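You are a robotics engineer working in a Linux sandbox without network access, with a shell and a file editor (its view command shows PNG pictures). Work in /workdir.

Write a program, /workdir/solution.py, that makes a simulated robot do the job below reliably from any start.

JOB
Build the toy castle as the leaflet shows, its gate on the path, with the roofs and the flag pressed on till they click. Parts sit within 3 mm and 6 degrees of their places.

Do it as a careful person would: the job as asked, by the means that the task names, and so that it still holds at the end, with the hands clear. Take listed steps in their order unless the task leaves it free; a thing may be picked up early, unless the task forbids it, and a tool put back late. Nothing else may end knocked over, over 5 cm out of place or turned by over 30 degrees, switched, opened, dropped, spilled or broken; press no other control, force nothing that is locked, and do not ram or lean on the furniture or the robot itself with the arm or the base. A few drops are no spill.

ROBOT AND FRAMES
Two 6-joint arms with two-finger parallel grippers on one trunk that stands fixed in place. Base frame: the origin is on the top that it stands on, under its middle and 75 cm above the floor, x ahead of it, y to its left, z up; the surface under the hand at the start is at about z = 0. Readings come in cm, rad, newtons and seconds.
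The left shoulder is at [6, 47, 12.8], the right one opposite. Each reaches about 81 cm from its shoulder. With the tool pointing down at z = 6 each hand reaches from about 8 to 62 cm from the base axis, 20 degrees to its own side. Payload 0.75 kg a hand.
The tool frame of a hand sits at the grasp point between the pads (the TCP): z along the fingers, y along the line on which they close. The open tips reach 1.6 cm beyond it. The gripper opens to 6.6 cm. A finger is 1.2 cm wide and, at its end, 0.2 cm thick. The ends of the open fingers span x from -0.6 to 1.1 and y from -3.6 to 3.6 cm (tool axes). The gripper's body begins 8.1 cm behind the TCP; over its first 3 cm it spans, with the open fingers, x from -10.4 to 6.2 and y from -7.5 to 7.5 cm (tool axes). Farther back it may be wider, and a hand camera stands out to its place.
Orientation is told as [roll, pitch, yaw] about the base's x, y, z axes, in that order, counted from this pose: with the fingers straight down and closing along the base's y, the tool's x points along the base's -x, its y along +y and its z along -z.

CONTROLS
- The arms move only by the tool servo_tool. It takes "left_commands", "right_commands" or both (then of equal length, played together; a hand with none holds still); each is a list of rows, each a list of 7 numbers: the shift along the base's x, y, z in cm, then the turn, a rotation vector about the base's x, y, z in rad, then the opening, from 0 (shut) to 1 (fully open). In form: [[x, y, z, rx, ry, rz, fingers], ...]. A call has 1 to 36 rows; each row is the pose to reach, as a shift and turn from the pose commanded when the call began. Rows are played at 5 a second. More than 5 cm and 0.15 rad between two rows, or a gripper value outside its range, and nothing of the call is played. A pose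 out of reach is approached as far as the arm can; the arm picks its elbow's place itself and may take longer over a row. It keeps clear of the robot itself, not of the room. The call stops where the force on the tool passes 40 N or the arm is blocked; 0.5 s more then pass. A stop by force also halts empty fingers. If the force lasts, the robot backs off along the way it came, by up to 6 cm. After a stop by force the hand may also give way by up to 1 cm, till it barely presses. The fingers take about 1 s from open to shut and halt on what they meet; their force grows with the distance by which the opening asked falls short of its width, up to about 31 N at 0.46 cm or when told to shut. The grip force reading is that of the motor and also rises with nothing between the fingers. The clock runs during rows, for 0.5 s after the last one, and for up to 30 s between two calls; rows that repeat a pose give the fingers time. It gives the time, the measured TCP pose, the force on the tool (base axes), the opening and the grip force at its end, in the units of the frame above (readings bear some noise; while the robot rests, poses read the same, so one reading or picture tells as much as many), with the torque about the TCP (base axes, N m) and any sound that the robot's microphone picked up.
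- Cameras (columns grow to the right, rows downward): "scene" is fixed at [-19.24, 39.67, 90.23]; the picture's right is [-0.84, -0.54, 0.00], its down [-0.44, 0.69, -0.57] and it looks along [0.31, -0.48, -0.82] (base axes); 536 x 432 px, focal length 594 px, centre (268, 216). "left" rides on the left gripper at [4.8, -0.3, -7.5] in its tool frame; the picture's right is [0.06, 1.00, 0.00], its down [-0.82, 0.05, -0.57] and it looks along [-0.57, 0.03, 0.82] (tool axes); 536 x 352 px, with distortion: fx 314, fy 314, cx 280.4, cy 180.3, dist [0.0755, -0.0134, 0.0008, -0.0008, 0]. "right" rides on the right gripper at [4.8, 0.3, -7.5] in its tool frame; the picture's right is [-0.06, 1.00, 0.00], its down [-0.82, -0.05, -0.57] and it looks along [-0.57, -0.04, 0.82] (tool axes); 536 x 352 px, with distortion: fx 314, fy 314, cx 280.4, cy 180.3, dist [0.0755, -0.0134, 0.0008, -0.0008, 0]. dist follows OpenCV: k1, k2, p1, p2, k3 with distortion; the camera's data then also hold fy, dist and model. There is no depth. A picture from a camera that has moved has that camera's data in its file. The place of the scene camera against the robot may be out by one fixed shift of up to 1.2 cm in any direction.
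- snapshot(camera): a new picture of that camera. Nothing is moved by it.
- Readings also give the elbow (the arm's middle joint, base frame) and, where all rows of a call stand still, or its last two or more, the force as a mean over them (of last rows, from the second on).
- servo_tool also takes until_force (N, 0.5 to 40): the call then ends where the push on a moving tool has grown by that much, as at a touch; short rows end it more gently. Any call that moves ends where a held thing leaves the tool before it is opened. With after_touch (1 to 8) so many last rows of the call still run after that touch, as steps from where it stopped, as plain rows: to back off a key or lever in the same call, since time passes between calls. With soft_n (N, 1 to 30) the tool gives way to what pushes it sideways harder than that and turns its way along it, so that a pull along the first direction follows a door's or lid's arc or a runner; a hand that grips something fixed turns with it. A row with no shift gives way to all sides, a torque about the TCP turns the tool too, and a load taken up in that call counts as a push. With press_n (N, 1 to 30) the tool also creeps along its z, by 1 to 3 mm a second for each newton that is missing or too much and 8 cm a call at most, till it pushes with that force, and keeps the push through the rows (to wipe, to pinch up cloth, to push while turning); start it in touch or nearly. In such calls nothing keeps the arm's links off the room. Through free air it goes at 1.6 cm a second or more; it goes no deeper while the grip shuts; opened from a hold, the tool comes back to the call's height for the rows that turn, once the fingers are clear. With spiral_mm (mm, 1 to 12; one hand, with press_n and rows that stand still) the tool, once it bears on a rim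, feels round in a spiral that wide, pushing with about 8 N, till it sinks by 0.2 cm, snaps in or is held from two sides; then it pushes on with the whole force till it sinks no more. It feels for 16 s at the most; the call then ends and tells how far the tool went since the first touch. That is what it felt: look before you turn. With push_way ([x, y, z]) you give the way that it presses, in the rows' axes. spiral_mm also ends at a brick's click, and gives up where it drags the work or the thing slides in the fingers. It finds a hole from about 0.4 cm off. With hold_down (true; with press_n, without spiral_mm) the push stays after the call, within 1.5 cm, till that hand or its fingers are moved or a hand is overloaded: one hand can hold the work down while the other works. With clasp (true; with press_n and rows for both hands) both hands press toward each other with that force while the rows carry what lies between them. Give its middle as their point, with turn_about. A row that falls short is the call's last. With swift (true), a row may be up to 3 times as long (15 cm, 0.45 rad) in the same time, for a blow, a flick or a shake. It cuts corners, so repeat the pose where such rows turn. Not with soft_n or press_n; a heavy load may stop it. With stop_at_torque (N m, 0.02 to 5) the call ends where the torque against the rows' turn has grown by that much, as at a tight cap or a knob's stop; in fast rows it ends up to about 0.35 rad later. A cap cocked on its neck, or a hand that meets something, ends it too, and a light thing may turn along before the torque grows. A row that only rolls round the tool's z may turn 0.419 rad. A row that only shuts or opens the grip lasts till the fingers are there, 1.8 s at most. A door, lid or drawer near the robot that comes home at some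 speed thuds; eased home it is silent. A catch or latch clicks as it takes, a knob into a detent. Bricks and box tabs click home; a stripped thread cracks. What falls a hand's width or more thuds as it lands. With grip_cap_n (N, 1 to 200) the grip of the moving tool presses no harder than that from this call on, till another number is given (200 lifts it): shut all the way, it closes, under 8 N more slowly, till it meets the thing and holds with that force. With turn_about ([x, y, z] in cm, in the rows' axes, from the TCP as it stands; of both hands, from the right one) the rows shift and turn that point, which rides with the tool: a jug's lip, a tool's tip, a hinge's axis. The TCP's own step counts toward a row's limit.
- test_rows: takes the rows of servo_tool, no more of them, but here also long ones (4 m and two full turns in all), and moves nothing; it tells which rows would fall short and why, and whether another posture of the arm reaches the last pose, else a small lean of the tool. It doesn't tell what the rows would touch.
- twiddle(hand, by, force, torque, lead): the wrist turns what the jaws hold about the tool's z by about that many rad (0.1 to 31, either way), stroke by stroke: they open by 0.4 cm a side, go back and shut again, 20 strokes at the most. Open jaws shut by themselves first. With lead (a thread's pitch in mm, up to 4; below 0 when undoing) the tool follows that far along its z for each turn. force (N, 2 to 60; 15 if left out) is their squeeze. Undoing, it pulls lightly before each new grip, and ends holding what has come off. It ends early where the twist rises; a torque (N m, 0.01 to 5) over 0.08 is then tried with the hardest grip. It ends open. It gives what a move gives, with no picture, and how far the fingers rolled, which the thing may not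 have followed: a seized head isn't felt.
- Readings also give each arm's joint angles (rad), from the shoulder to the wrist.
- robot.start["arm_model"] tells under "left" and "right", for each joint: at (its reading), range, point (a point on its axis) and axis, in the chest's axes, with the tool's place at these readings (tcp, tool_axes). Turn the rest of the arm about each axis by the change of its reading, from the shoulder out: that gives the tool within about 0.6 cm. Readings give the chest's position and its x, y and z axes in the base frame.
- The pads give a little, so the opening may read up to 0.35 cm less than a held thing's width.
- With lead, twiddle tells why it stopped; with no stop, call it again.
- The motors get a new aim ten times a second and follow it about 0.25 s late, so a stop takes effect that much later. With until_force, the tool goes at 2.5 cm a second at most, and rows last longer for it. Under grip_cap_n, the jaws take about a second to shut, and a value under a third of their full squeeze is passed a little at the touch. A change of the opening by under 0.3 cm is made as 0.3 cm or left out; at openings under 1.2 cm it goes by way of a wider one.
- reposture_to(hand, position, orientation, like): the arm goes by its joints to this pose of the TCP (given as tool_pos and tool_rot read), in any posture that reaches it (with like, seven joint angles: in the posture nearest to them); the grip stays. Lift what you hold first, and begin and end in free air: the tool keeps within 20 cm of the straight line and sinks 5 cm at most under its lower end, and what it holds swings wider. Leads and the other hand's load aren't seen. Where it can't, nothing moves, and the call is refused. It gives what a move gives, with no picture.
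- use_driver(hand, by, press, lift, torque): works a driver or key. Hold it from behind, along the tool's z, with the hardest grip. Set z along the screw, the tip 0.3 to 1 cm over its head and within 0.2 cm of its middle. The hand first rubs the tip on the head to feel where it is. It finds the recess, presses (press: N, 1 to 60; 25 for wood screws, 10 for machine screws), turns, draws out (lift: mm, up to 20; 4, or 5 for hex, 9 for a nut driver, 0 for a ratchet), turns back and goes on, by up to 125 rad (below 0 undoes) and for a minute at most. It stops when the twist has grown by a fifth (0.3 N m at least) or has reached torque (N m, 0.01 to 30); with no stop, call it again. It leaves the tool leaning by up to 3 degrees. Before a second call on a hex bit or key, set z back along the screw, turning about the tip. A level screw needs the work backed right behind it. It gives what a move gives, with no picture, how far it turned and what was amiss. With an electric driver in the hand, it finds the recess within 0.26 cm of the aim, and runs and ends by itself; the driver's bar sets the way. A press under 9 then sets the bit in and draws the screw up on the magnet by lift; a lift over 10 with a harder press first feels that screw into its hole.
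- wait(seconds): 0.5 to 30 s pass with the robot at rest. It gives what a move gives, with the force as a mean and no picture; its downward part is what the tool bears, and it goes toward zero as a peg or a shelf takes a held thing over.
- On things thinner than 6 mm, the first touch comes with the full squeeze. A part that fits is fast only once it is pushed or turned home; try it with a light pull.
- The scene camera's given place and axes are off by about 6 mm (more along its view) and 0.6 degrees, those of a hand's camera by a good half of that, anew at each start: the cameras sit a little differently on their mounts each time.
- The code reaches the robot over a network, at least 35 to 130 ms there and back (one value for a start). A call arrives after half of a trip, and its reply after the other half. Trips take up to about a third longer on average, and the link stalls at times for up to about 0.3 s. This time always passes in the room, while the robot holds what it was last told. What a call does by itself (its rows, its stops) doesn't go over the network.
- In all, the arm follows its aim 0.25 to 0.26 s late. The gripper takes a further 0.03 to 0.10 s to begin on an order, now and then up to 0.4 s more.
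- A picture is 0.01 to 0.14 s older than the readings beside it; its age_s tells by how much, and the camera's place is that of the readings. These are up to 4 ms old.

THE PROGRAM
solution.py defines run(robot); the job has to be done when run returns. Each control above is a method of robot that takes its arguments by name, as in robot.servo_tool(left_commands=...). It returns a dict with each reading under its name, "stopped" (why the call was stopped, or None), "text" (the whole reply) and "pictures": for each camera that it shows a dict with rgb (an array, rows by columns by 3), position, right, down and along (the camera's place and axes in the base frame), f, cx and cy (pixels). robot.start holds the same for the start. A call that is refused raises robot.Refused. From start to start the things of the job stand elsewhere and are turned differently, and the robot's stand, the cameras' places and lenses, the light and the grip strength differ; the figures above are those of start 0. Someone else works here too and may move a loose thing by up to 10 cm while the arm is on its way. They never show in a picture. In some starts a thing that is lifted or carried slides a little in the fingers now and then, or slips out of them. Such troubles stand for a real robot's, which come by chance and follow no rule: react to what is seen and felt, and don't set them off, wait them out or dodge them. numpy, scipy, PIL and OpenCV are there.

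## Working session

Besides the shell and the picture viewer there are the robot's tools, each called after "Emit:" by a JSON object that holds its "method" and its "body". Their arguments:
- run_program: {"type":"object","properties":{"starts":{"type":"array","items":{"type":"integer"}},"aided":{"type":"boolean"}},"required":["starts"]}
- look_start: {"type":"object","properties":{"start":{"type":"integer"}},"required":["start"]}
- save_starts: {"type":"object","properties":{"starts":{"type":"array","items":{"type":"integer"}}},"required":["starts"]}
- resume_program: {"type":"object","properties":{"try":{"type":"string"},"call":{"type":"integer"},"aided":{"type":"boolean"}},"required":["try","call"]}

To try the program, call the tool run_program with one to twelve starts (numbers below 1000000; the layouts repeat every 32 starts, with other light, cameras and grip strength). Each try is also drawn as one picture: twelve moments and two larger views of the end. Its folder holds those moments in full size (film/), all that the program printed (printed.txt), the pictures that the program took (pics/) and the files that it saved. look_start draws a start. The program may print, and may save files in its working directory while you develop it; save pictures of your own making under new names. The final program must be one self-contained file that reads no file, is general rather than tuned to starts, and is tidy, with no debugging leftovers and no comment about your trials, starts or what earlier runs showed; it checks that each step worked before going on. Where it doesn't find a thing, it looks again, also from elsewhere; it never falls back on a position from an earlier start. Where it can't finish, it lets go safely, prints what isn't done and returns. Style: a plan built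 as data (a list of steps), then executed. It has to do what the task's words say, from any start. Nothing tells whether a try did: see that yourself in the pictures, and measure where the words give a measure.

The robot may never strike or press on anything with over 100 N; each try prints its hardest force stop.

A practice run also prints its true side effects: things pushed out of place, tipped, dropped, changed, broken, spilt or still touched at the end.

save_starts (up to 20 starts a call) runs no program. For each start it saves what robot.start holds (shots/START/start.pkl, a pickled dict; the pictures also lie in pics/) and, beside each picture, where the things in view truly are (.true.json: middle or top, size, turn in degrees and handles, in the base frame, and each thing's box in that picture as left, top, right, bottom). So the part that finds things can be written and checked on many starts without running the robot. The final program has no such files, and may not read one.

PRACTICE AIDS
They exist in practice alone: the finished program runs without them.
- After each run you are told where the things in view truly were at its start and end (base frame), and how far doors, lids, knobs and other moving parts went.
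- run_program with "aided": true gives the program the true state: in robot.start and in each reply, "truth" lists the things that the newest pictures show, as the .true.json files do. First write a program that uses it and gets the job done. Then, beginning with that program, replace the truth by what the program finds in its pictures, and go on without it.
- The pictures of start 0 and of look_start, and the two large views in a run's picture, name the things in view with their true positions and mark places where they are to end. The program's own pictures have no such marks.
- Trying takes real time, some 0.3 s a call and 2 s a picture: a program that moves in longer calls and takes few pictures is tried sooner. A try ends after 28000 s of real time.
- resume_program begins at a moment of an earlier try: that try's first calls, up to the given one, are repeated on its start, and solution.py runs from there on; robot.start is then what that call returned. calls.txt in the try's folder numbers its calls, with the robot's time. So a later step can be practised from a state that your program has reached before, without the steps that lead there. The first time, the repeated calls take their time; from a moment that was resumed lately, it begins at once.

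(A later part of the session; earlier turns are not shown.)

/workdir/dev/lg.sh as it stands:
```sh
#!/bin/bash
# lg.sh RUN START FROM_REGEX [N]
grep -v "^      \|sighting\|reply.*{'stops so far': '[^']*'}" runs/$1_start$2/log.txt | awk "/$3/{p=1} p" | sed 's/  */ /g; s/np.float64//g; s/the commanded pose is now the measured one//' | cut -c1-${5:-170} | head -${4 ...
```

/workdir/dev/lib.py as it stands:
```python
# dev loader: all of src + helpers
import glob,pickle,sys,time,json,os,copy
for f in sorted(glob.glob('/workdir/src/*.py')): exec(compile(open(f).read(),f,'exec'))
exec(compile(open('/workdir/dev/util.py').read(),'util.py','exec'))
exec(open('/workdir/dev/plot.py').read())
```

```bash
cd /workdir && cat src/78_finder.py
```

```text
# ---------------------------------------------------------------- recognising things

WIDE_FIT = (6, 4, 3, 2, 1.4, 1, 0.7)
SURE, FAIR = 0.78, 0.55
LOOSE_PARTS = [[BOARD], [TALL_TOWER, SHORT_TOWER, SHORT_TOWER], [RED_ROOF], [DARK_ROOF, DARK_ROOF],
               [WALL, WALL, GATE], [PORTCULLIS], [FLAG]]


def resting(thing, shift=0.5, lift=0.15, tilt=0.02):
    """How well the pose of a thing is known that rests on something level."""
    middle = apply(thing.pose, thing.shape.solid.middle)
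    return trust((shift, shift, lift), (tilt, tilt, 0.15), shifted(thing.pose, -middle))


def merit(views, thing, things):
    """How well a thing's edges and colour agree with the views, from 0 to 1."""
    (cover, _), = seek(views, thing.shape, [thing.pose], np.zeros((1, 3)), [t for t in things if t is not thing], 0.1)
    hits, count = sum(view.agreement(thing, things) for view in views)
    return np.sqrt(cover * hits / (count + 10))


def turn_right(views, thing, things, keep=0.0):
    """Of the turns in which the thing looks alike, gives it the one that agrees best; tells by what lead.

    The turn that it has starts with a lead of keep.
    """
    local, scores = thing.local, []
    for alike in thing.kind.alike:
        thing.local = local @ alike
        edges = sum(view.agreement(thing, things) for view in views) @ (1.0, -0.7)
        marks = sum(np.clip(view.darkness(thing, things) - 0.25, -0.2, 0.2).sum() for view in views)
        scores.append(edges + 25 * marks + keep * (not scores))
    thing.local = local @ thing.kind.alike[np.argmax(scores)]
    return np.diff(sorted([-np.inf] + scores))[-1]


@dataclass(order=True)
class Find:
    """A thing as it was recognised, with its merit and its lead over the turns that look alike."""
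    merit: float = 0.0
    lead: float = np.inf
    thing: Thing = field(default=None, compare=False)


def settle(views, thing, things, spreads, blurs=WIDE_FIT, turning=True):
    """Lays a resting thing on the edges of the views."""
    pairs, hands = [(view, thing) for view in views], {view.hand: view.hand.local for view in views}
    loose, lead = {hand: trust(0.1, 0.003) for hand in hands}, np.inf
    fit(pairs, {thing: resting(thing, *spreads), **loose}, things, blurs)
    if turning and len(thing.kind.alike) > 1:
        lead = turn_right(views, thing, things)
        fit(pairs, {thing: resting(thing, *spreads), **loose}, things, (2, 1))
    found = Find(merit(views, thing, things), lead, thing)
    for hand, local in hands.items():
        hand.local = local
    return found


def unsink(thing, things):
    """Lifts a thing that seems to have sunk a little into the table or a stand."""
    floors = [(TABLE, np.eye(4))] + [(t.shape.bulk, t.pose) for t in things if t.kind in (BASE, BOARD)]
    poses = np.array([shifted(thing.pose, height * Z) for height in np.arange(0, 0.55, 0.05)])
    thing.put(poses[np.argmax(clearance([(thing.shape.cloud, poses)], floors, 0.1) > -0.03)])


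def recognise(views, kind, poses, step, things, free=(0.15, 0.02), turning=True):
    """The thing of this kind that suits the views best, sought up to ten steps away from these poses."""
    best = Find()
    for cover, T in seek(views, kind.shape, poses, lattice(10 * step, step), things, step / 2)[:3] if views else ():
        if cover > 0.3 and best.merit < 0.82:
            blurs = (10, 8) * (step > 0.5) + WIDE_FIT
            best = max(best, settle(views, Thing(kind, T), things, (step + 0.3, *free), blurs, turning))
    return best


def rival(views, thing, things):
    """The best find at a thing's place among the other kinds of its colour."""
    others = [other for other in things if other is not thing]
    kinds = dict.fromkeys(kind for kinds in LOOSE_PARTS if thing.kind in kinds for kind in kinds if kind is not thing.kind)
    middle = apply(thing.pose, thing.shape.solid.middle)
    finds = [Find()]
    for kind in kinds:
        lowest = [apply(thing.pose, shape.solid.corners)[:, 2].min() for shape in (thing.shape, kind.shape)]
        way = (middle - apply(thing.pose, kind.shape.solid.middle)) * (1, 1, 0) + (lowest[0] - lowest[1]) * Z
        finds.append(recognise(views, kind, [shifted(thing.pose, way)], 0.2, others))
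    return max(finds)


# ---------------------------------------------------------------- looking over the table

FLOORS = ("table", "brown", "green")


def slab(height):
    return [(Solid([box(-80, 120, -120, 120, -5, height)]), np.eye(4))]


class Finder:
    """Looks over the table and finds the things on it."""

    def __init__(self, room):
        self.room, self.views, self.merits = room, [], {}

    # -- looking

    def look(self, arm, q):
        """Takes a picture at these joint angles, or from as near to them as the arm gets."""
        try:
            if not self.room.other(arm).held:
                self.room.park(self.room.other(arm))
            self.room.travel(arm, q)
        except Trouble as trouble:
            print("Looking from elsewhere:", trouble)
        self.views.append(self.room.look(arm))
        return self.views[-1]

    def screens(self):
        return [(thing.shape.bulk, thing.pose) for thing in self.room.things if thing.shape.hides]

    def best_views(self, point, count=4):
        """The views that show this point of the table best."""
        scores = [view.coverage(point[None] * (1, 1, 0), self.screens(), 28)[0] for view in self.views]
        return [self.views[k] for k in np.argsort(scores)[::-1][:count] if scores[k] > max(0.004, 0.03 * max(scores))]

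    def sweep(self, enough=0.4):
        """Looks where the table has been seen least; tells whether there was such a place."""
        points = self.room.floor(4.0)
        points, screens = points[self.room.usable_floor(points)], self.screens()
        points = points[np.all([solid.distance(apply(inv(T), points)) > 2 for solid, T in screens], axis=0)] if screens else points
        wishes = np.prod([np.ones(len(points))] + [1 - 0.8 * view.coverage(points, screens, 55) for view in self.views], axis=0)
        gaze = self.room.widest_gaze(points, wishes ** 2, 36, 50) if (wishes > enough).sum() > 8 else None
        if gaze:
            self.look(*gaze)
        return bool(gaze)

    def look_at(self, points, near, far, arms=None):
        """Takes a picture with as many of these points in it as can be; tells whether it could."""
        gaze = self.room.widest_gaze(points, np.ones(len(points)), near, far, arms)
        return bool(gaze and self.look(*gaze))

    def look_closer(self, point):
        return self.look_at(point[None], 20, 30) or self.look_at(point[None], 30, 45)

    def look_round(self, points):
        """Pictures of these points of the castle from three sides."""
        room, views = self.room, []
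        middle = points.mean(axis=0)
        for bearing in yaw_of(room.base.pose) + np.array([-90, 30, 150]) * DEG:
            eyes = []
            for arm in room.arms:
                poses = room.gazes(arm, middle, 22, 34, 1.1, 400)
                q, good = room.usable(arm, poses, room.obstacles(arm, alone=True), MARGIN + 0.5)
                sides = unit((poses @ arm.eye)[:, :3, 3] - middle) @ (np.cos(bearing), np.sin(bearing), 0.6)
                eyes += [(sides[k] - np.abs(q[k] - arm.q).max() / 20, arm, q[k]) for k in np.flatnonzero(good & (np.abs(q[:, 3]) < 1.3))]
            if eyes:
                views.append(self.look(*max(eyes, key=lambda entry: entry[0])[1:]))
        return views

    # -- finding

    def lead(self, shape, duds=()):
        """The spot of the table at which the views agree best on a patch of a shape's colour that is not explained."""
        points = self.room.floor(0.5) + Z
        known = [(t.shape.solid, t.pose) for t in self.room.things if t.shape.colour == shape.colour]
        known += [(t.shape.bulk, t.pose) for t in self.room.things if t.kind is LEAFLET]
        known += [(PATH, t.pose) for t in self.room.things if t.kind is BASE and shape.colour == "tan"]
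        votes, voters = np.zeros((2, *points.shape[:2]))
        for view in self.views:
            unknown = view.valid & ~cv2.dilate(view.covered(known + view.screens), np.ones((11, 11), np.uint8))
            patches = cv2.medianBlur(view.tinted(shape.colour), 5) & unknown
            away = cv2.distanceTransform(1 - patches, cv2.DIST_L2, 3)
            seen = apply(inv(view.camera.pose), points)
            at = view.lens.indices(view.lens.project(seen))[::-1]
            weight = unknown[at] * (seen[..., 2] > 5) / (1 + (seen ** 2).sum(-1) / 1000)
            yes = away[at] * seen[..., 2] < 0.6 * view.lens.f
            no = ~yes & (view.tinted(*FLOORS)[at] > 0)
            votes, voters = votes + weight * (yes - 1.5 * no), voters + weight * (yes | no)
        votes = np.maximum(votes, 0) / (voters + 0.5) * self.room.usable_floor(points)
        votes = cv2.GaussianBlur(votes, (0, 0), shape.solid.radius * 0.7)
        for dud in duds:
            votes[np.linalg.norm(points - dud, axis=-1) < shape.solid.radius + 1] = 0
        return points.reshape(-1, 3)[votes.argmax()] * (1, 1, 0) if votes.max() > 0.04 else None

    def identify(self, kinds, point):
        """The thing of one of these kinds that lies about this point of the table."""
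        views, things, best = self.best_views(point), self.room.things, Find()
        step = 0.3 if kinds[0].shape.solid.radius < 8 else 0.6
        floors = [0.0] + [height for t in things for kind, height in ((BOARD, 0.9), (BASE, 1.33))
                          if t.kind is kind and step < 0.5 and t.shape.bulk.distance(apply(inv(t.pose), [point]))[0] < 3]
        for way, kind, height in itertools.product(range(3), dict.fromkeys(kinds), floors):
            if way < len(kind.rests) and best.merit < (0.82 if way else 1):
                poses = [shifted(T, point + height * Z) for T in kind.rests[way]]
                free = (0.6, 0.2) if len(floors) > 1 or kind is FLAG else (0.15, 0.02)
                best = max(best, recognise(views, kind, poses, step, things, free))
        return max(best, rival(views, best.thing, things)) if best.thing else best

    def examine(self, point, guess):
        """Makes a guess about this point of the table, and again after closer looks while it is not sure."""
        found = guess()
        for looks in range(3):
            if found.merit > SURE - 0.07 * looks and found.lead > 20 and len(self.best_views(point)) > 1:
                break
            self.look_closer(point)
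            found = guess()
            if found.merit < 0.35:
                break
        NOTE(self, point, found)  #DEV
        if found.merit > FAIR:
            unsink(found.thing, self.room.things)
            self.room.things.append(found.thing)
            self.merits[found.thing] = found.merit
            return found.thing
        return None

    def lacking(self, kinds):
        """Those of these kinds of which fewer things are known than are listed."""
        return [kind for kind in kinds if len(self.room.all_of(kind)) < kinds.count(kind)]

    def find_in_slots(self, kinds):
        """Finds the parts that stand in the board."""
        room = self.room
        for board, kind in itertools.product(room.all_of(BOARD), SLOTS):
            for T in board.pose @ np.array(SLOTS[kind]):
                if kind in self.lacking(kinds) and not any(gap(thing.pose, T)[0] < 2 for thing in room.all_of(kind)):
                    point = T[:3, 3] * (1, 1, 0)
                    part = self.examine(point, lambda: recognise(self.best_views(point), kind, [T], 0.12, room.things,
                                                                 (0.1, 0.03), False))
                    if part:
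                        part.put(part.pose, board)

    def find(self, kinds):
        """Finds a thing for each of these kinds, which have one colour. Of one too many, the least sure is struck off."""
        room, duds = self.room, []
        self.find_in_slots(kinds)
        for _ in range(16):
            point = self.lead(kinds[0].shape, duds) if self.lacking(kinds) else None
            if point is not None:
                def guess():
                    anew = self.lead(kinds[0].shape, duds)
                    near = anew is not None and np.linalg.norm(anew - point) < 7
                    return self.identify(kinds, anew if near else point)
                new = self.examine(point, guess)
                if new and len(room.all_of(new.kind)) > kinds.count(new.kind):
                    room.forget(min((thing for thing in room.all_of(new.kind) if thing.parent is None), key=self.merits.get))
                if new not in room.things:
                    duds.append(point)
            elif not (self.lacking(kinds) and self.sweep(0.1)):
                break

    def find_missing(self):
        for kinds in LOOSE_PARTS:
            self.find(kinds)

    def review(self, point):
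        """Looks anew about this point, where something has changed, and finds again whatever has moved."""
        room, self.views = self.room, []
        for arm in room.arms:
            if not arm.held:
                room.rise(arm, slab(11))
        room.unseen = slab(11)
        try:
            for spread, near, far in ((12, 36, 48), (8, 28, 40)):
                self.look_at(point * (1, 1, 0) + lattice(spread, spread / 3), near, far)
            for thing in sorted(room.things, key=lambda thing: len(thing.lineage())):
                if thing.parent in [None] + room.all_of(BOARD) and thing in room.things and thing.kind is not LEAFLET:
                    self.confirm(thing)
            self.find_missing()
        finally:
            room.unseen = []

    def confirm(self, thing):
        """Forgets a part that is not where it was, and follows the base or the board if it has moved."""
        room = self.room
        views = [view for view in self.views if view.agreement(thing, room.things)[1] > 40]
        if views and thing.kind in (BASE, BOARD):
            self.follow_stand(thing, views)
        elif views and seek(views, thing.shape, [thing.pose], lattice(1.2, 0.3), room.but(thing), 0.2)[0][0] < 0.45:
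            print("  forget", thing.kind.name, seek(views, thing.shape, [thing.pose], lattice(1.2, 0.3), room.but(thing), 0.2)[0][0])  #DEV
            room.forget(thing)

    def follow_stand(self, stand, views):
        """Finds the base or the board again, with what stands on it."""
        room, before, things = self.room, stand.pose, self.room.things
        group = [thing for thing in things if stand in thing.lineage()]

        def refit(found):
            starts = [{stand: placed(*T[:2, 3], 0, yaw_of(before) + wrap(yaw_of(T) - yaw_of(before), 2 * PI / len(stand.kind.alike)))}
                      for T in (one.thing.pose for one in found if one.thing)]
            fit_from(starts, views, group, lambda: {stand: resting(stand, 0.6, 0.05, 0.002)}, things, WIDE_FIT)
            print("  stand", stand.kind.name, round(edge_share(views, group, things), 2), six(inv(before) @ stand.pose))  #DEV
            return edge_share(views, group, things) > 0.5

        if not refit([recognise(views, stand.kind, [before], 0.2, room.but(stand), turning=False)]):
            self.look_closer(before[:3, 3] * (1, 1, 0))
            room.forget(stand)
            spot, views = self.lead(stand.shape), self.views
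            found = [] if spot is None else [self.identify([stand.kind], spot)]
            if refit(found) or stand.kind is BASE:
                room.things = things

    # -- the first survey

    def glance(self, arm):
        """A look over the middle of the table, which also tells the table's colour."""
        points = self.room.floor(2.0)
        points = points[self.room.usable_floor(points) & (points[..., 0] < 38)]
        wishes = 1 / (1 + (np.linalg.norm(points - (25, 0, 0), axis=1) / 12) ** 4)
        gaze = self.room.widest_gaze(points, wishes, 42, 55, [arm])
        if gaze is None:
            raise Trouble("no place to look over the table from")
        view = self.look(*gaze)
        arm.white = np.median(view.lens.pick(view.smooth, view.pixels(points[view.unhidden(points, [])])), axis=0) + 1
        return view

    def find_base(self):
        room = self.room
        for arm in room.arms * 3:
            view = self.glance(arm)
            self.views = [view]
            point = self.lead(BASE.shape)
            if point is not None and not room.things:
                poses = [shifted(T, point) for T in BASE.rests[0]]
                found = recognise([view], BASE, poses, 0.6, [], (2.0, 0.1))
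                NOTE(self, point, found)  #DEV
                room.things = [found.thing] if found.merit > FAIR + 0.1 else []
            if room.things and all(one.white is not None for one in room.arms):
                room.base, self.views = room.things[0], []
                return
        raise Trouble("the base is nowhere to be seen")

    def calibrate_on_base(self, sightings, near, far, count):
        """Takes each arm through postures in which it sees the base, and calibrates it by them."""
        room, base = self.room, self.room.base
        for arm in room.arms:
            wanted = count + sum(s.arm is arm for s in sightings)
            for q in itertools.chain(*(room.telling_postures(arm, base.pose[:3, 3], near, far, count) for _ in range(2))):
                if sum(s.arm is arm for s in sightings) < wanted:
                    view = self.look(arm, q)
                    poses = [base.pose @ placed(yaw=yaw) for yaw in np.arange(-2, 3) * 0.07]
                    seen = Thing(BASE, seek([view], BASE.shape, poses, lattice(10, 0.6), [], 0.3)[0][1])
                    weight = fit([(view, seen)], {seen: trust(2, 0.1)}, (), (10, 8) + WIDE_FIT)
                    print("   sighting", arm.side, round(merit([view], seen, ()), 2), six(inv(base.pose) @ seen.pose))  #DEV
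                    if merit([view], seen, ()) > FAIR + 0.1:
                        sightings.append(Sighting(arm, view.q, inv(view.camera.pose) @ seen.pose, weight))
                        misfits = calibrate(room.arms, base, sightings)
            if sum(s.arm is arm for s in sightings) < wanted - 1:
                raise Trouble(f"the {arm.side} camera does not find the base")
        print("   misfits", misfits.round(1))  #DEV
        for view in self.views:
            view.renew()

    def find_leaflet(self):
        """Finds the leaflet at the back of the table; then tries it along its line, as its print may pass for its ends."""
        for _ in range(3):
            for arm in self.room.arms:
                self.look_at(lattice(24, 4) * (0.2, 1, 0) + (46, -4 - 14 * arm.chain.inward, 3), 42, 58, [arm])
            poses = [[placed(55, y, 0, yaw - PI / 2) for yaw in np.arange(-5, 6) * 0.08] for y in (-24, -8, 8, 24)]
            found = max(recognise(self.views, LEAFLET, some, 1.3, []) for some in poses)
            if found.thing:
                tries = [Thing(LEAFLET, found.thing.pose @ pose(by * X)) for by in range(-24, 25, 2)]
                found = max(settle(self.views, thing, [], (1.5, 0.15, 0.02)) for thing in tries)
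            if found.merit > FAIR:
                NOTE(self, found.thing.pose[:3, 3], found)  #DEV
                return self.room.things.append(found.thing)
        raise Trouble("the leaflet is nowhere to be seen")

    def find_edges(self):
        """Finds how far the table has been seen to reach."""
        xs, ys = np.arange(20.0, 85), np.arange(-85.0, 85)
        points = np.stack(np.broadcast_arrays(xs[:, None], ys, 0.0), axis=-1).reshape(-1, 3)
        votes = sum(view.unhidden(points, self.screens()) * (
            view.lens.pick(view.tinted("table") & ~view.tinted("grey", "black"), view.pixels(points)) - 0.5)
            for view in self.views).reshape(len(xs), len(ys))
        rows, columns = np.sign(votes[:, np.abs(ys) < 54]).sum(1) > 8, np.sign(votes[xs < 58]).sum(0) > 4
        self.room.bound(xs[(xs > 59) & ~rows].min(initial=80) - 1.5, ys[(ys < -57) & ~columns].max(initial=-80) + 1.5,
                        ys[(ys > 54) & ~columns].min(initial=80) - 1)

    def survey(self):
        """Calibrates the arms and finds all things, keeping the hands above whatever has not been seen yet."""
        room, sightings = self.room, []
        for arm in room.arms:
            arm.jaws(WIDEST)
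            if arm.hand.pose[2, 3] < 27:
                arm.follow([arm.q - (0, 0.3, 0, 0, 0, 0)])
        room.things, room.unseen = [], slab(27)
        self.find_base()
        self.calibrate_on_base(sightings, 40, 50, 3)
        self.find_leaflet()
        room.unseen = slab(11)
        self.calibrate_on_base(sightings, 24, 32, 5)
        turn_right(self.views, room.base, room.things)
        for _ in range(6):
            self.find_edges()
            if not self.sweep():
                break
        self.find_missing()
        room.unseen = []
        return True
```

```bash
cd /workdir && cat src/60_room.py src/65_parts.py; cat dev/t52.py dev/t53.py dev/t63.py dev/ld.py
```

```text
# ---------------------------------------------------------------- moving about the room

TABLE = Solid([box(-80, 120, -120, 120, -50, 0)])
POLE = Solid([np.vstack([ring(5.5, 0, 12), ring(5.5, 100, 12) - (15, 0, 0)])])
MARGIN = 2.0
LEVERS = np.array([45.0, 45.0, 35.0, 20.0, 22.0, 9.0])
GAZE = np.array([-0.42, 0.0, 0.907])


def backed(tools, by):
    return tools @ pose((0, 0, -by))


def tilted(yaw, lean=0.0, toward=0.0):
    """The tool pointing down, turned by yaw, its wrist then leant toward that bearing."""
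    return pose(turn=lean * np.array([-np.sin(toward), np.cos(toward), 0])) @ placed(yaw=yaw) @ spin("y", PI)


class Room:
    """The arms and the things, and ways between them."""

    def __init__(self, robot):
        self.robot = robot
        self.arms = [Arm(robot, side) for side in ("left", "right")]
        self.things, self.unseen = [], []
        self.random = np.random.default_rng(0)
        self.bound(59.0, -57.0, 54.0)

    def bound(self, far, right, left):
        """Sets the table's edges. Walls stand at the far and the right one, and another table at the left."""
        self.edges = (far, right, left)
        self.walls = [(Solid([corners]), np.eye(4)) for corners in (
            box(far, 200, -200, 200, -50, 200), box(-200, 200, -200, right, -50, 200), box(-200, 200, left + 16, 200, -50, 200))]

    def floor(self, step):
        """A grid of points over the table."""
        far, right, left = self.edges
        return np.stack(np.broadcast_arrays(np.arange(far - 80, far, step)[:, None], np.arange(right, left, step), 0.0), axis=-1)

    def usable_floor(self, points):
        """Tells for points of the table whether a part may lie there and be reached."""
        far, right, left = self.edges
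        x, y = points[..., 0], points[..., 1]
        shoulder = np.min([np.linalg.norm(points[..., :2] - arm.chain.root[:2, 3], axis=-1) for arm in self.arms], axis=0)
        return ((11.5 < shoulder) & (shoulder < 66) & (np.hypot(x, y) > 6) & (max(far - 78, -8) < x) & (x < far - 2)
                & (right + 2 < y) & (y < left - 1.5))

    def all_of(self, kind):
        return [thing for thing in self.things if thing.kind is kind]

    def but(self, thing):
        return [other for other in self.things if other is not thing]

    def forget(self, thing):
        """Strikes a thing, and what rides on it, off the list of those whose places are known."""
        self.things = [other for other in self.things if thing not in other.lineage()]

    def other(self, arm):
        return self.arms[arm is self.arms[0]]

    def obstacles(self, arm, but=(), alone=False):
        """What this arm must not touch; alone, the other arm is taken to have made way."""
        things = [t for t in self.things if t is not arm.held and t not in but]
        others = self.other(arm).solids()
        return ([(TABLE, np.eye(4)), (POLE, np.eye(4))] + arm.solids()[:1] + others[:1 if alone else None]
                + [(t.shape.bulk, t.pose) for t in things] + self.walls + self.unseen)

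    def clear(self, arm, q, obstacles, enough=MARGIN, widths=None):
        """How far the arm is from the obstacles at each of these joint angles.

        It is taken as it is now, with what it holds, or else bare with its fingers at these widths.
        Going by its own readings, the robot also keeps the hand out of a zone round the arm's foot.
        """
        _, _, wrists, _, tools = arm.chain.links(q + arm.offsets)
        held = [(arm.held.shape.cloud, tools @ arm.held.local)] if arm.held and widths is None else []
        widths = arm.width if widths is None else widths
        allowed = clearance(hand_clouds(arm.chain.tool(q), widths), [(FORBIDDEN, arm.chain.root)], enough)
        return np.minimum(allowed, clearance(hand_clouds(tools, widths) + held + [(FOREARM_CLOUD, wrists)], obstacles, enough))

    def usable(self, arm, poses, obstacles, margin=MARGIN):
        """The joint angles for these poses of the tool, and which of them are in reach and free."""
        q = arm.joints(poses)
        good = arm.chain.room(q) > 0.03
        if good.any():
            good[good] = self.clear(arm, q[good], obstacles, margin) >= margin
        return q, good

    def route(self, arm, goal):
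        """Joint angles that lead freely to the goal, or None."""
        obstacles = self.obstacles(arm)
        ends = np.array([arm.q, goal])
        tips = arm.tool(ends)[:, :3, 3]
        at_ends = self.clear(arm, ends, obstacles) - 0.15
        least_room = min(0.0, arm.chain.room(ends).min() - 0.01)

        def free(a, b):
            q = np.linspace(a, b, 2 + int(np.abs(a - b) @ LEVERS / 2.5))
            if arm.chain.room(q).min() < least_room:
                return False
            away = np.linalg.norm(arm.tool(q)[:, None, :3, 3] - tips, axis=2)
            need = np.minimum(MARGIN, (at_ends + 0.2 * away).min(axis=1))
            return (self.clear(arm, q, obstacles) >= need).all()

        if free(*ends):
            return [goal]
        raised = [end + up * np.array([0, -1, fold, 0, 0.5, 0]) for end in ends
                  for up, fold in ((0.12, 0), (0.3, 0.3), (0.55, 0.5), (0.8, 0.9))]
        mixed = ends[0] + self.random.uniform(-0.1, 1.1, (60, 6)) * (ends[1] - ends[0])
        mixed += self.random.normal((0, -0.4, 0.15, 0, 0, 0), (0.15, 0.3, 0.3, 0.2, 0.3, 0.3), (60, 6))
        drawn = arm.joints(np.array([shifted(backed(T, back), up * Z) for T in arm.tool(ends)
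                                     for back, up in ((0, 4), (0, 9), (4, 0), (9, 0))]))
        stops = np.vstack([raised, drawn, mixed])
        stops[:, 4] = np.clip(stops[:, 4], 0.3, 2.0)
        stops = stops[arm.chain.room(stops) > 0]
        stops = np.vstack([ends, stops[self.clear(arm, stops, obstacles) >= MARGIN]])
        lengths = np.linalg.norm((stops[:, None] - stops) * LEVERS, axis=2) + 3
        lengths[0, 1] = lengths[1, 0] = np.inf
        checked = set()
        for _ in range(300):
            distance, before = dijkstra(lengths, indices=0, return_predecessors=True)
            if not np.isfinite(distance[1]):
                break
            way = [1]
            while way[0] != 0:
                way.insert(0, before[way[0]])
            for i, j in zip(way, way[1:]):
                if (i, j) not in checked and not free(stops[i], stops[j]):
                    lengths[i, j] = lengths[j, i] = np.inf
                    break
                checked.add((i, j))
            else:
                return list(stops[way[1:]])
        return None

    def travel(self, arm, goal):
        """Takes the arm to these joint angles; the other arm makes way if it has to."""
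        other = self.other(arm)
        if arm.chain.room(goal) < -0.04:
            raise Trouble(f"a pose is out of the {arm.side} arm's reach")
        path = self.route(arm, goal) if self.clear(arm, goal[None], other.solids())[0] >= MARGIN else None
        if path is None:
            if not other.held:
                self.park(other)
            path = self.route(arm, goal)
        if path is None:
            raise Trouble(f"no free way for the {arm.side} arm")
        arm.expect(arm.follow(path))
        arm.learn_aim(goal)

    def park(self, arm):
        """Folds the arm up at its own side."""
        goal = np.array([0.15 * arm.chain.inward, -0.55, 1.75, 0, 1.6, 0])
        if np.abs(arm.q - goal).max() > 0.1:
            path = self.route(arm, goal)
            if path is None or not arm.follow(path):
                raise Trouble(f"the {arm.side} arm cannot make way")

    def rise(self, arm, low):
        """Takes the hand up till it is clear of these low obstacles."""
        if self.clear(arm, arm.q[None], low)[0] < MARGIN:
            poses = np.array([shifted(backed(arm.hand.pose, back), up * Z) for up in range(3, 19, 3) for back in (0, 4)])
            q, good = self.usable(arm, poses, self.obstacles(arm) + low)
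            self.travel(arm, q[good][0]) if good.any() else self.park(arm)

    def look(self, arm):
        return arm.look(self.other(arm).solids() + [(POLE, np.eye(4))])

    def gazes(self, arm, points, near, far, most_lean, count):
        """Poses of the tool, drawn by lot, from which the camera has one of these points in plain view."""
        poses = []
        for point in self.random.choice(np.reshape(points, (-1, 3)), count):
            yaw, lean, toward, distance = self.random.uniform((-PI, 0, -PI, near), (PI, most_lean, PI, far))
            T = tilted(yaw, lean, toward)
            poses.append(shifted(T, point - apply(T, arm.eye[:3, 3] + distance * GAZE)))
        return np.array(poses)

    def best_gazes(self, arm, poses, loose, wanted, earlier, count=40):
        """Joint angles for some of these poses; first those from which one more look leaves the least doubt.

        loose holds the weights with which things were known before the earlier looks; the rows of wanted
        tell how what is to be measured changes when they move.
        """
        def gain(sight):
            weight = block_diag(np.zeros((6 * len(loose),) * 2), trust(0.15, 0.006))
            for thing in loose:
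                which = sight.visible(thing.shape, thing.pose, solids_of(self.things, thing))
                points, _, normals, _ = sight.edges(thing.shape, thing.pose, which)
                rows = sight.slopes(thing, points, normals, [*loose, sight.hand]) if len(which) else weight[:0]
                weight += rows.T @ rows / 2
            return weight[:-6, :-6] - weight[:-6, -6:] @ np.linalg.solve(weight[-6:, -6:], weight[-6:, :-6])

        def doubt(k):
            spread = np.linalg.inv(known + gain(Sight(arm, Node(poses[k]), valid, screens)))
            return np.sqrt(np.trace(wanted @ spread @ wanted.T)) * (1 + np.abs(q[k] - arm.q).max() / 12)

        q, good = self.usable(arm, poses, self.obstacles(arm), MARGIN + 0.7)
        valid, screens = arm.lens.past_fingers(arm.eye, arm.width), self.other(arm).solids()
        known = block_diag(*loose.values()) + sum(gain(view) for view in earlier)
        return q[sorted(np.flatnonzero(good)[:count], key=doubt)]

    def widest_gaze(self, points, wishes, near, far, arms=None):
        """The arm and the joint angles from which the most is seen of these points, or None."""
        best = (0.0, None)
        for arm in (arm for arm in arms or self.arms if not arm.held):
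            other = self.other(arm)
            poses = self.gazes(arm, self.random.choice(points, 100, p=wishes / wishes.sum()), near, far, 0.7, 500)
            q, good = self.usable(arm, poses, self.obstacles(arm, alone=not other.held), MARGIN + 0.5)
            valid = arm.lens.past_fingers(arm.eye, arm.width)
            screens = [(t.shape.bulk, t.pose) for t in self.things] + [(POLE, np.eye(4))] + other.solids()[:None if other.held else 1]
            for k in np.flatnonzero(good & (np.abs(q[:, 3]) < 1.3))[:40]:
                sight = Sight(arm, Node(poses[k]), valid, arm.solids(q[k])[:2])
                gain = wishes @ sight.coverage(points, screens, 1.2 * far) / (1 + np.abs(q[k] - arm.q).max() / 15)
                best = max(best, (gain, (arm, q[k])), key=lambda entry: entry[0])
        return best[1]

    def telling_postures(self, arm, point, near, far, count):
        """Postures that look at a point in ways that tell the most about the arm's errors, in a short order."""
        poses = self.gazes(arm, point, near, far, 0.75, 500)
        q, good = self.usable(arm, poses, self.obstacles(arm, alone=True), 3.5)
        q = q[good & (poses[:, 2, :3] @ GAZE < -0.7) & (np.abs(q[:, 3]) < 1.2)]
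        effects = [np.hstack([arm.chain.jacobian(one), adjoint(arm.eye)]) for one in q]
        gains = np.array([effect.T @ STANCE @ effect for effect in effects])
        known, chosen = np.diag(1 / np.square(JOINT_SPREAD + EYE_SPREAD)), []
        for _ in range(min(count, len(q))):
            best = int(np.argmax(np.linalg.slogdet(known + gains)[1]))
            known, gains[best] = known + gains[best], 0
            chosen.append(q[best])
        order = [arm.q]
        while chosen:
            order.append(chosen.pop(int(np.argmin([np.abs(one - order[-1]).max() for one in chosen]))))
        return order[1:]


# ---------------------------------------------------------------- kinds of parts and their grips

TIP = 1.6
FINGERTIP = PAD + TIP * Z
LEANS = np.array([*range(0, 360, 15), -52, 52]) * DEG


@dataclass
class Pinch:
    """Two opposite spots of a part; depths tell how far the fingertips may reach past them."""
    point: tuple
    axis: np.ndarray
    width: float
    cost: float = 0.0
    depths: tuple = (0.8,)


class Grips:
    """The poses of the tool, in a part's frame, in which the fingers hold it.

    Only the narrow grips are squaring: they turn the part square to fingers that close on it askew.
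    """

    def __init__(self, shape, pinches):
        rows = []
        for pinch in pinches:
            down = -Z if abs(pinch.axis[2]) < 0.9 else Y
            for angle, flip, depth in itertools.product(LEANS, (-1, 1), pinch.depths):
                y, z = flip * pinch.axis, pose(turn=angle * pinch.axis)[:3, :3] @ down
                tool = frame(pinch.point, cross(y, z), y, z) @ pose((-PAD[0], 0, depth - TIP))
                rows.append((tool, pinch.width, pinch.cost + pinch.depths[0] - depth, PAD + (TIP - depth) * Z))
        tools, widths, costs, spots = map(np.array, zip(*rows))
        free = np.all([clearance(hand_clouds(backed(tools, by), widths + more), [(shape.bulk, np.eye(4))], 0.1) > 0.03
                       for by, more in ((0, 0.7), (0.8, 1.4), (1.8, 1.4), (3.0, 1.4))], axis=0)
        self.tools, self.widths, self.costs, self.spots = tools[free], widths[free], costs[free], spots[free]
        self.squaring = self.widths < 2.4

    def span(self, which, askew=0.0):
        """How far the fingers are opened for these grips when the hand stands so much askew."""
        return np.minimum(self.widths[which] + 1.7 + 3.5 * askew, WIDEST)


def turns(count):
    return [placed(yaw=2 * PI * k / count) for k in range(count)]


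class Kind:
    """A kind of thing.

    It is the same in each of its twin turns about z, and looks nearly the same in alike turns, or
    when turned over. It can rest with each of downs pointing down. The fingers hold it while they
    stand askew by up to play; if it is round, it may roll between them.
    """

    def __init__(self, name, shape, twins=1, alike=1, over=False, downs=(-Z,), pinches=(), play=0.8, rolls=False):
        self.name, self.shape, self.downs, self.pinches, self.play, self.rolls = name, shape, downs, pinches, play, rolls
        self.twins = turns(twins)
        flip = turned_about(np.eye(4), shape.solid.high[2] / 2 * Z, PI * X)
        self.alike = [T @ F for F in [np.eye(4), flip][:1 + over] for T in turns(alike)]

    @cached_property
    def grips(self):
        return Grips(self.shape, self.pinches)

    @cached_property
    def rests(self):
        """For each way of resting, the poses that look different, with the middle over the origin."""
        rests = []
        for down in self.downs:
            T = pose(turn=unit(cross(down, -Z) + 1e-9 * X) * np.arccos(-unit(down)[2]))
            T = shifted(T, -np.r_[apply(T, self.shape.solid.middle)[:2], apply(T, self.shape.solid.corners)[:, 2].min()])
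            count = sum(abs((T @ A @ B @ inv(T))[2, 2] - 1) < 1e-6 for A in self.alike for B in self.twins)
            rests.append([turn @ T for turn in turns(30)[:30 // count]])
        return rests


def tower_kind(name, height, windows):
    return Kind(name, tower_shape(height, windows), alike=6, over=True, downs=(-Z, Y), play=0.4, pinches=[
        Pinch((0, 0, z), axis, width, cost + more + 0.3 * (abs(axis[1]) < 0.9))
        for start, width, more in ((PI / 6, 4.4, 0.0), (0.0, 5.05, 2.0))
        for axis in ring(1, 0, 6, start)[:3] for z, cost in ((height - 1.6, 0.0), (2.2, 1.0))])


def roof_kind(name, shape):
    return Kind(name, shape, twins=6, downs=(-Z, unit((0, 4.0, 2.5))), play=0.4, pinches=[
        Pinch(aside * cross(axis, Z) + height * Z, axis, 5.2, 2 * abs(aside), depths) for axis in ring(1, 0, 6, PI / 6)[:3]
        for aside, height, depths in ((0, 0.5, (0.3, 0.1)), (-0.9, 0.65, (0.1,)), (0.9, 0.65, (0.1,)))])


BASE, BOARD = Kind("base", base_shape(), alike=3), Kind("board", board_shape(), alike=2)
LEAFLET = Kind("leaflet", leaflet_shape())
TALL_TOWER, SHORT_TOWER = tower_kind("tall tower", 10.4, [4.3, 7.35]), tower_kind("short tower", 7.8, [4.3])
WALL = Kind("wall", wall_shape(), twins=2, over=True, downs=(Y, -Z), pinches=[
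    *(Pinch((x, 0, 3.7), Y, 0.6, 0.15 * abs(x)) for x in (-3.8, -1.7, 0, 1.7, 3.8)),
    *(Pinch((x, 0, 2.65), Z, 5.3, 0.5, (0.8, 0.15)) for x in (-3.4, 0, 3.4))])
GATE = Kind("gate", gate_shape(), twins=2, downs=(-Z, Y, Z), pinches=[
    *(Pinch((x, 0, 4.8), Y, 1.6, 0.15 * abs(x)) for x in (-1.7, 0, 1.7)),
    *(Pinch((x, 0, 3.5), Y, 0.6, 1.0, (0.5,)) for x in (-4.0, 4.0)),
    *(Pinch((x, 0, 2.9), Z, 5.8, 0.5, (0.6,)) for x in (-1.9, 1.9)),
    *(Pinch((x, 0, 1.7), X, 3.5, 1.0, (0.5,)) for x in (-3.05, 3.05)),
    Pinch((0, 0, 4.8), Z, 2.0, 1.5, (0.6,))])
PORTCULLIS = Kind("portcullis", portcullis_shape(), twins=2, over=True, downs=(Y,), pinches=[
    *(Pinch((0, 0, z), Y, 0.3, cost, (0.6,)) for z, cost in ((6.6, 0.0), (3.6, 1.0))),
    *(Pinch((0, 0, z), X, 3.4, 1.0, (0.6, 0.05)) for z in (6.6, 2.5))])
DARK_ROOF = roof_kind("dark roof", roof_shape("dark", top=4.9, crown=0.09))
RED_ROOF = roof_kind("red roof", roof_shape("red", top=4.2, crown=0.56, pin=0.21))
FLAG = Kind("flag", flag_shape(), downs=((0.08, 1, 0.05), (0.08, -1, 0.05), -Z), rolls=True, pinches=[
    *(Pinch((0, 0, 0.6), axis, 1.3, 0.2, (0.5, 0.3)) for axis in (X, Y)),
    *(Pinch((0, 0, 2.2), axis, 0.48, 0.0, (0.5, 0.25)) for axis in (X, Y)),
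    Pinch((0, 0, 4.4), Y, 0.48, 1.0, (0.5,))])
SLOTS = {WALL: [placed(-3.9, y, 0.9) for y in (-5.0, 0.0, 5.0)], PORTCULLIS: [placed(6.5, 4.0, 0.9)]}
exec(open('/workdir/dev/t35.py').read().split("if __name__")[0])
def why(room,arm,part):
    grips=part.kind.grips; up=part.pose[2,:3]; rows=[]
    obs=room.obstacles(arm,[part],alone=True)
    for extra,yaw,tilt in SKEWS:
        if abs(yaw)>part.kind.play: continue
        tools=grips.tools; spots=tools[:,:3,3]+(tools[:,:3,:3]@grips.spots[:,:,None])[...,0]
        askew=np.tile(np.eye(4),(len(tools),1,1)); askew[:,:3,:3]=Rotation.from_rotvec(yaw*up+tilt*unit(cross(tools[:,:3,1],up))).as_matrix()
        tools=shifted(askew@shifted(tools,-spots),spots); there=part.pose@tools; spans=grips.span(np.arange(len(tools)),np.hypot(yaw,tilt))
        st=np.array([there,backed(there,BACK/2),backed(there,BACK),shifted(there,3*Z)]); q=arm.joints(st); spare=arm.chain.room(q).min(0)
        for k in np.flatnonzero((spare>-0.03)&(there[:,2,2]<-.1)):
            cl=[min(room.clear(arm,q[:,k],[o],2,spans[k])) for o in obs]; j=int(np.argmin(cl))
            own=clearance(hand_clouds(tools[k:k+1],spans[k]),[(part.shape.bulk,np.eye(4))],.3)[0]
            nm=next((t.kind.name for t in room.things if obs[j][0] is t.shape.bulk),j)
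            rows.append((min(cl[j],own-.22,(spare[k]-.025)*20),round(yaw/DEG),round(tilt/DEG),round(spare[k],3),nm,round(cl[j],2),round(own,2),round(np.degrees(np.arccos(min(1,-there[k,2,2])))),grips.widths[k],spots[k].round(1).tolist()))
    for r in sorted(rows,key=lambda r:-r[0])[:8]: print('  ',arm.side,np.round(r[0],2),*r[1:])
if __name__=='__main__':
  for spec in sys.argv[1:]:
    st,n=map(int,spec.split('/')); room,th,step,G=upto(st,n); print(spec)
    for a in room.arms: why(room,a,th)
exec(open('/workdir/dev/t35.py').read().split("if __name__")[0])
for spec in sys.argv[1:]:
    st,n=map(int,spec.split('/')); room,th,step,G=upto(st,n); t0=time.time(); ch=Choice(room,th,step,G); print(spec,ch.pick()[:1],round(time.time()-t0,1))
    for a in room.arms:
        N=nudges(room,a,th); t1=time.time(); o=[(c+min(ch.outlook(shifted(th.pose,w)),30),c,six(T),w.round(1)) for c,T,w in N]
        print('  ',a.side,len(N),round(time.time()-t1,1),*[f'\n     {x[0]:.1f} {x[1]:.1f} {x[2]} {x[3]}' for x in sorted(o,key=lambda x:x[0])[:2]])
    print(round(time.time()-t0,1))
exec(open('/workdir/dev/ld.py').read())
b=last('034',4,13); room=b.room; arm=[a for a in room.arms if a.held][0]; part=arm.held; step=PLAN[-1]
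grip=inv(part.local); print(arm.side,six(grip),arm.width, six(part.pose))
ch=Choice(room,part,step,b.seat(step))
G=part.kind.grips
for a in room.arms:
    d=ch.direct[a]; print(a.side,np.isfinite(d).sum(),[(round(d[k],1),six(G.tools[k]).round(0).tolist()) for k in np.argsort(d)[:4] if np.isfinite(d[k])])
    print('  round',np.isfinite(ch.roundabout[a]).sum())
w=np.flatnonzero(np.isfinite(ch.roundabout[room.other(arm)]))
print(np.sort(hands_apart(grip,arm.width,G,w))[::-1][:10].round(2))
print(ch.pass_on(arm,grip,arm.width,False)[:2],ch.pass_on(arm,grip,arm.width,True)[:2])
for tip in (0,.3,.6,1): r=resting_places(room,arm,part,tip); print(tip,len(r),r and (r[0][0],six(r[0][1])))
exec(open('/workdir/dev/lib.py').read()); exec(open('/workdir/dev/exbase.py').read())
import re
def last(run,st,n=None):
    fs=sorted(glob.glob(f'/workdir/runs/{run}_start{st}/s[0-9]*.pkl'),key=lambda f:int(re.findall(r's(\d+)\.pkl',f)[0]))
    return load(None,fs[-1] if n is None else fs[n])
def pic_list(run,st): return sorted((os.path.basename(f)[:-4] for f in glob.glob(f'/workdir/runs/{run}_start{st}/pics/*.png') if 'scene' not in f),key=lambda s:int(s.split('_')[0]))
def view_of(run,st,name,room,width=6.6):
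    p=f'/workdir/runs/{run}_start{st}/pics/{name}'; pic=json.load(open(p+'.json')); pic=pic.get('camera',pic) if isinstance(pic.get('camera'),dict) else pic
    pic['rgb']=cv2.imread(p+'.png')[:,:,::-1].copy(); arm=[a for a in room.arms if a.side in name][0]
    arm.stand(arm.chain.joints(camera_pose(pic)@inv(arm.mount))); arm.width=width
    return View(pic,arm,[])
```

```bash
cd /workdir && cat dev/t35.py | head -40; dev/lg.sh 037 188 '.' 60 200 | tail -50
```

```text
exec(open('/workdir/dev/lib.py').read()); exec(open('/workdir/dev/exbase.py').read())
class R: pass
def upto(st,n):
    r=R(); r.start=pickle.load(open(f'shots/{st}/start.pkl','rb')); room=Room(r); room.bound(64,-62.5,54)
    from_truth(room,truth_of(st)); src=list(room.things)
    for i,step in enumerate(PLAN):
        G=room.base.pose@step.place; c=[t for t in src if t.kind is (DARK_ROOF if step.kind is RED_ROOF else step.kind)]
        if i==n: return room,c[0],step,G
        if c: src.remove(c[0]); room.things.remove(c[0])
        room.things.append(Thing(step.kind,G))
if __name__=='__main__':
  for spec in sys.argv[1:]:
    st,n=map(int,spec.split('/')); room,th,step,G=upto(st,n); ch=Choice(room,th,step,G)
    print(spec,step.name,'at',six(th.pose),'->',six(G),'base yaw',round(yaw_of(room.base.pose)/DEG))
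    for a in room.arms:
        c,_=picks(room,a,th); print('  ',a.side,'picks',np.isfinite(c).sum(),round(c.min(),1),'puts',np.isfinite(ch.direct[a]).sum(),round(ch.direct[a].min(),1))
    print('   near',[(t.kind.name,t.pose[:2,3].round(0).tolist()) for t in room.things if t is not th and gap(t.pose,th.pose)[0]<(25 if t.kind in (LEAFLET,BOARD) else 12)])
 note [41. 35.] 0.84 lead inf dark roof [41.47 35.37 0.14 0.07 0.14 48.43] views 25
 note [ 12. -21.] 0.80 lead inf wall [ 11.57 -21.32 0.93 0.69 -1.14 -95.4 ] views 26
 note [ 16. -22.] 0.78 lead inf wall [ 16.47 -21.76 0.93 0. -0.28 -95.54] views 26
 note [ 31. -19.] 0.88 lead inf gate [ 30.72 -18.29 0.07 -0.6 -0.16 98.2 ] views 26
 note [ 19. -33.] 0.78 lead inf portcullis [ 19.44 -32.53 0.91 1.75 -2.01 -95.54] views 28
 note [ 24. -30.] 0.88 lead inf flag [ 22.41 -28.38 1.82 96.91 43.45 18.65] views 28
SAVED 0 t 178.9 cpu 22 things 14
===== tall tower pick left 0.2 [ -0.25 0. 9.6 180. -0. 0. ]
 [0] t188 spot 0.91 0.87 [-0.2 0.02 -0.07 -0.02 0.44 0.69]
 [1] t191 spot 0.79 0.81 [ 0.11 -0.03 0.01 -0.05 -0.1 -0.04]
 gripped 4.31 4.4 [ 0.01 -0.04 -0.03 0.3 0.14 -0.09] 30.7
 put 0.2 0.0
 [2] t214 watch [0.78 0.93 0.93] [-0.03 -0.11 0.13 -0.43 -0.11 -0.36]
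 sunk 0.06 False
 [5] t234 seated tall tower 0.84 0.02 [ 0.02 -0.01 0.01 0.05 -0.1 -0.03]
SAVED 1 t 233.5 cpu 26 things 14
===== left tower pick left 1.0 [ 0.62 -0. 6.77 -0. -150. -0. ]
 [7] t247 spot 0.86 0.85 [-0.01 -0.01 -0.22 0.16 0.03 2.56]
 [8] t249 spot 0.85 0.7 [ 0.02 -0.03 0.18 -0.18 0.05 -0.07]
 gripped 4.28 4.4 [-0. -0.01 0.09 0.23 0.28 -0.16] 31.1
 put 0.7 0.0
 [9] t286 watch [0.85 0.86 0.86] [-0.06 0.25 0.02 1.03 -0.05 0.33]
 sunk 0.15 False
 [12] t310 seated left tower 0.89 0.07 [-0.08 0. 0.04 0.35 0.3 -0.06]
SAVED 2 t 309.6 cpu 31 things 14
===== right tower pick left 3.7 [ 0.19 -0.34 6.94 -128.75 74.33 53.33]
 [14] t324 spot 0.87 0.71 [-0.12 -0.01 -0.05 -0.04 0.33 -0.33]
 [15] t327 spot 0.81 0.66 [ 0.14 -0.03 -0.04 -0.22 -0.24 -0.02]
 gripped 4.3 4.4 [-0.03 -0.01 0.03 -0.12 -0.3 -0.24] 30.9
 put 2.4 0.0
INJECT drop short tower [ 16.67 1.58 11.05 -15.43 4.52 116.57]
Setback: the left arm was stopped: the held thing left the tool
 stand base 0.89 [ 0.12 -0.14 0.06 -0.12 0.13 0.89]
 stand board 0.87 [-0.03 -0.09 0.03 -0.04 0.03 0.08]
 note [19. 5.] 0.84 lead 57 short tower [ 16.43 0.77 3.31 29.06 109.55 110.89] views 2
SAVED 3 t 362.5 cpu 35 things 14
===== right tower pick left 6.9 [ 0. 0.8 6.45 69.28 69.28 -69.28]
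 [16] t375 spot 0.93 0.87 [-0.04 -0.11 -0.01 0.79 0.08 0.33]
 [17] t378 spot 0.78 0.7 [-0.06 0.08 -0.03 -0.19 0.21 -0.13]
 gripped 4.94 5.05 [-0.03 0.07 -0.05 -0.42 0.16 0.36] 30.8
 handover 3.3 [ 0.25 -0. 7. 0. 180. 0. ] [ 33.9 17.5 12.5 47.46 -1.78 -15.18]
INJECT drop short tower [ 33.87 17.12 12.77 47.38 -2.08 -14.97]
 reply left 399.1 {'heard': 'thud'}
Setback: the left arm was stopped: the held thing left the tool
 stand base 0.89 [-0.04 -0.2 0.06 -0.01 -0.03 0.11]
 stand board 0.85 [ 0.12 0.07 0.01 0.01 0. -0.14]
 note [31. 10.] 0.85 lead 62 short tower [ 30.93 14.97 2.08 77.4 -48.85 45.1 ] views 2
SAVED 4 t 409.5 cpu 41 things 14
===== right tower pick left 6.9 [ 0.64 0.37 5.81 57.99 15.54 -140. ]
 [18] t418 spot 0.68 0.73 [ 0.08 -0.04 -0.07 0.32 -0.57 -0.1 ]
```

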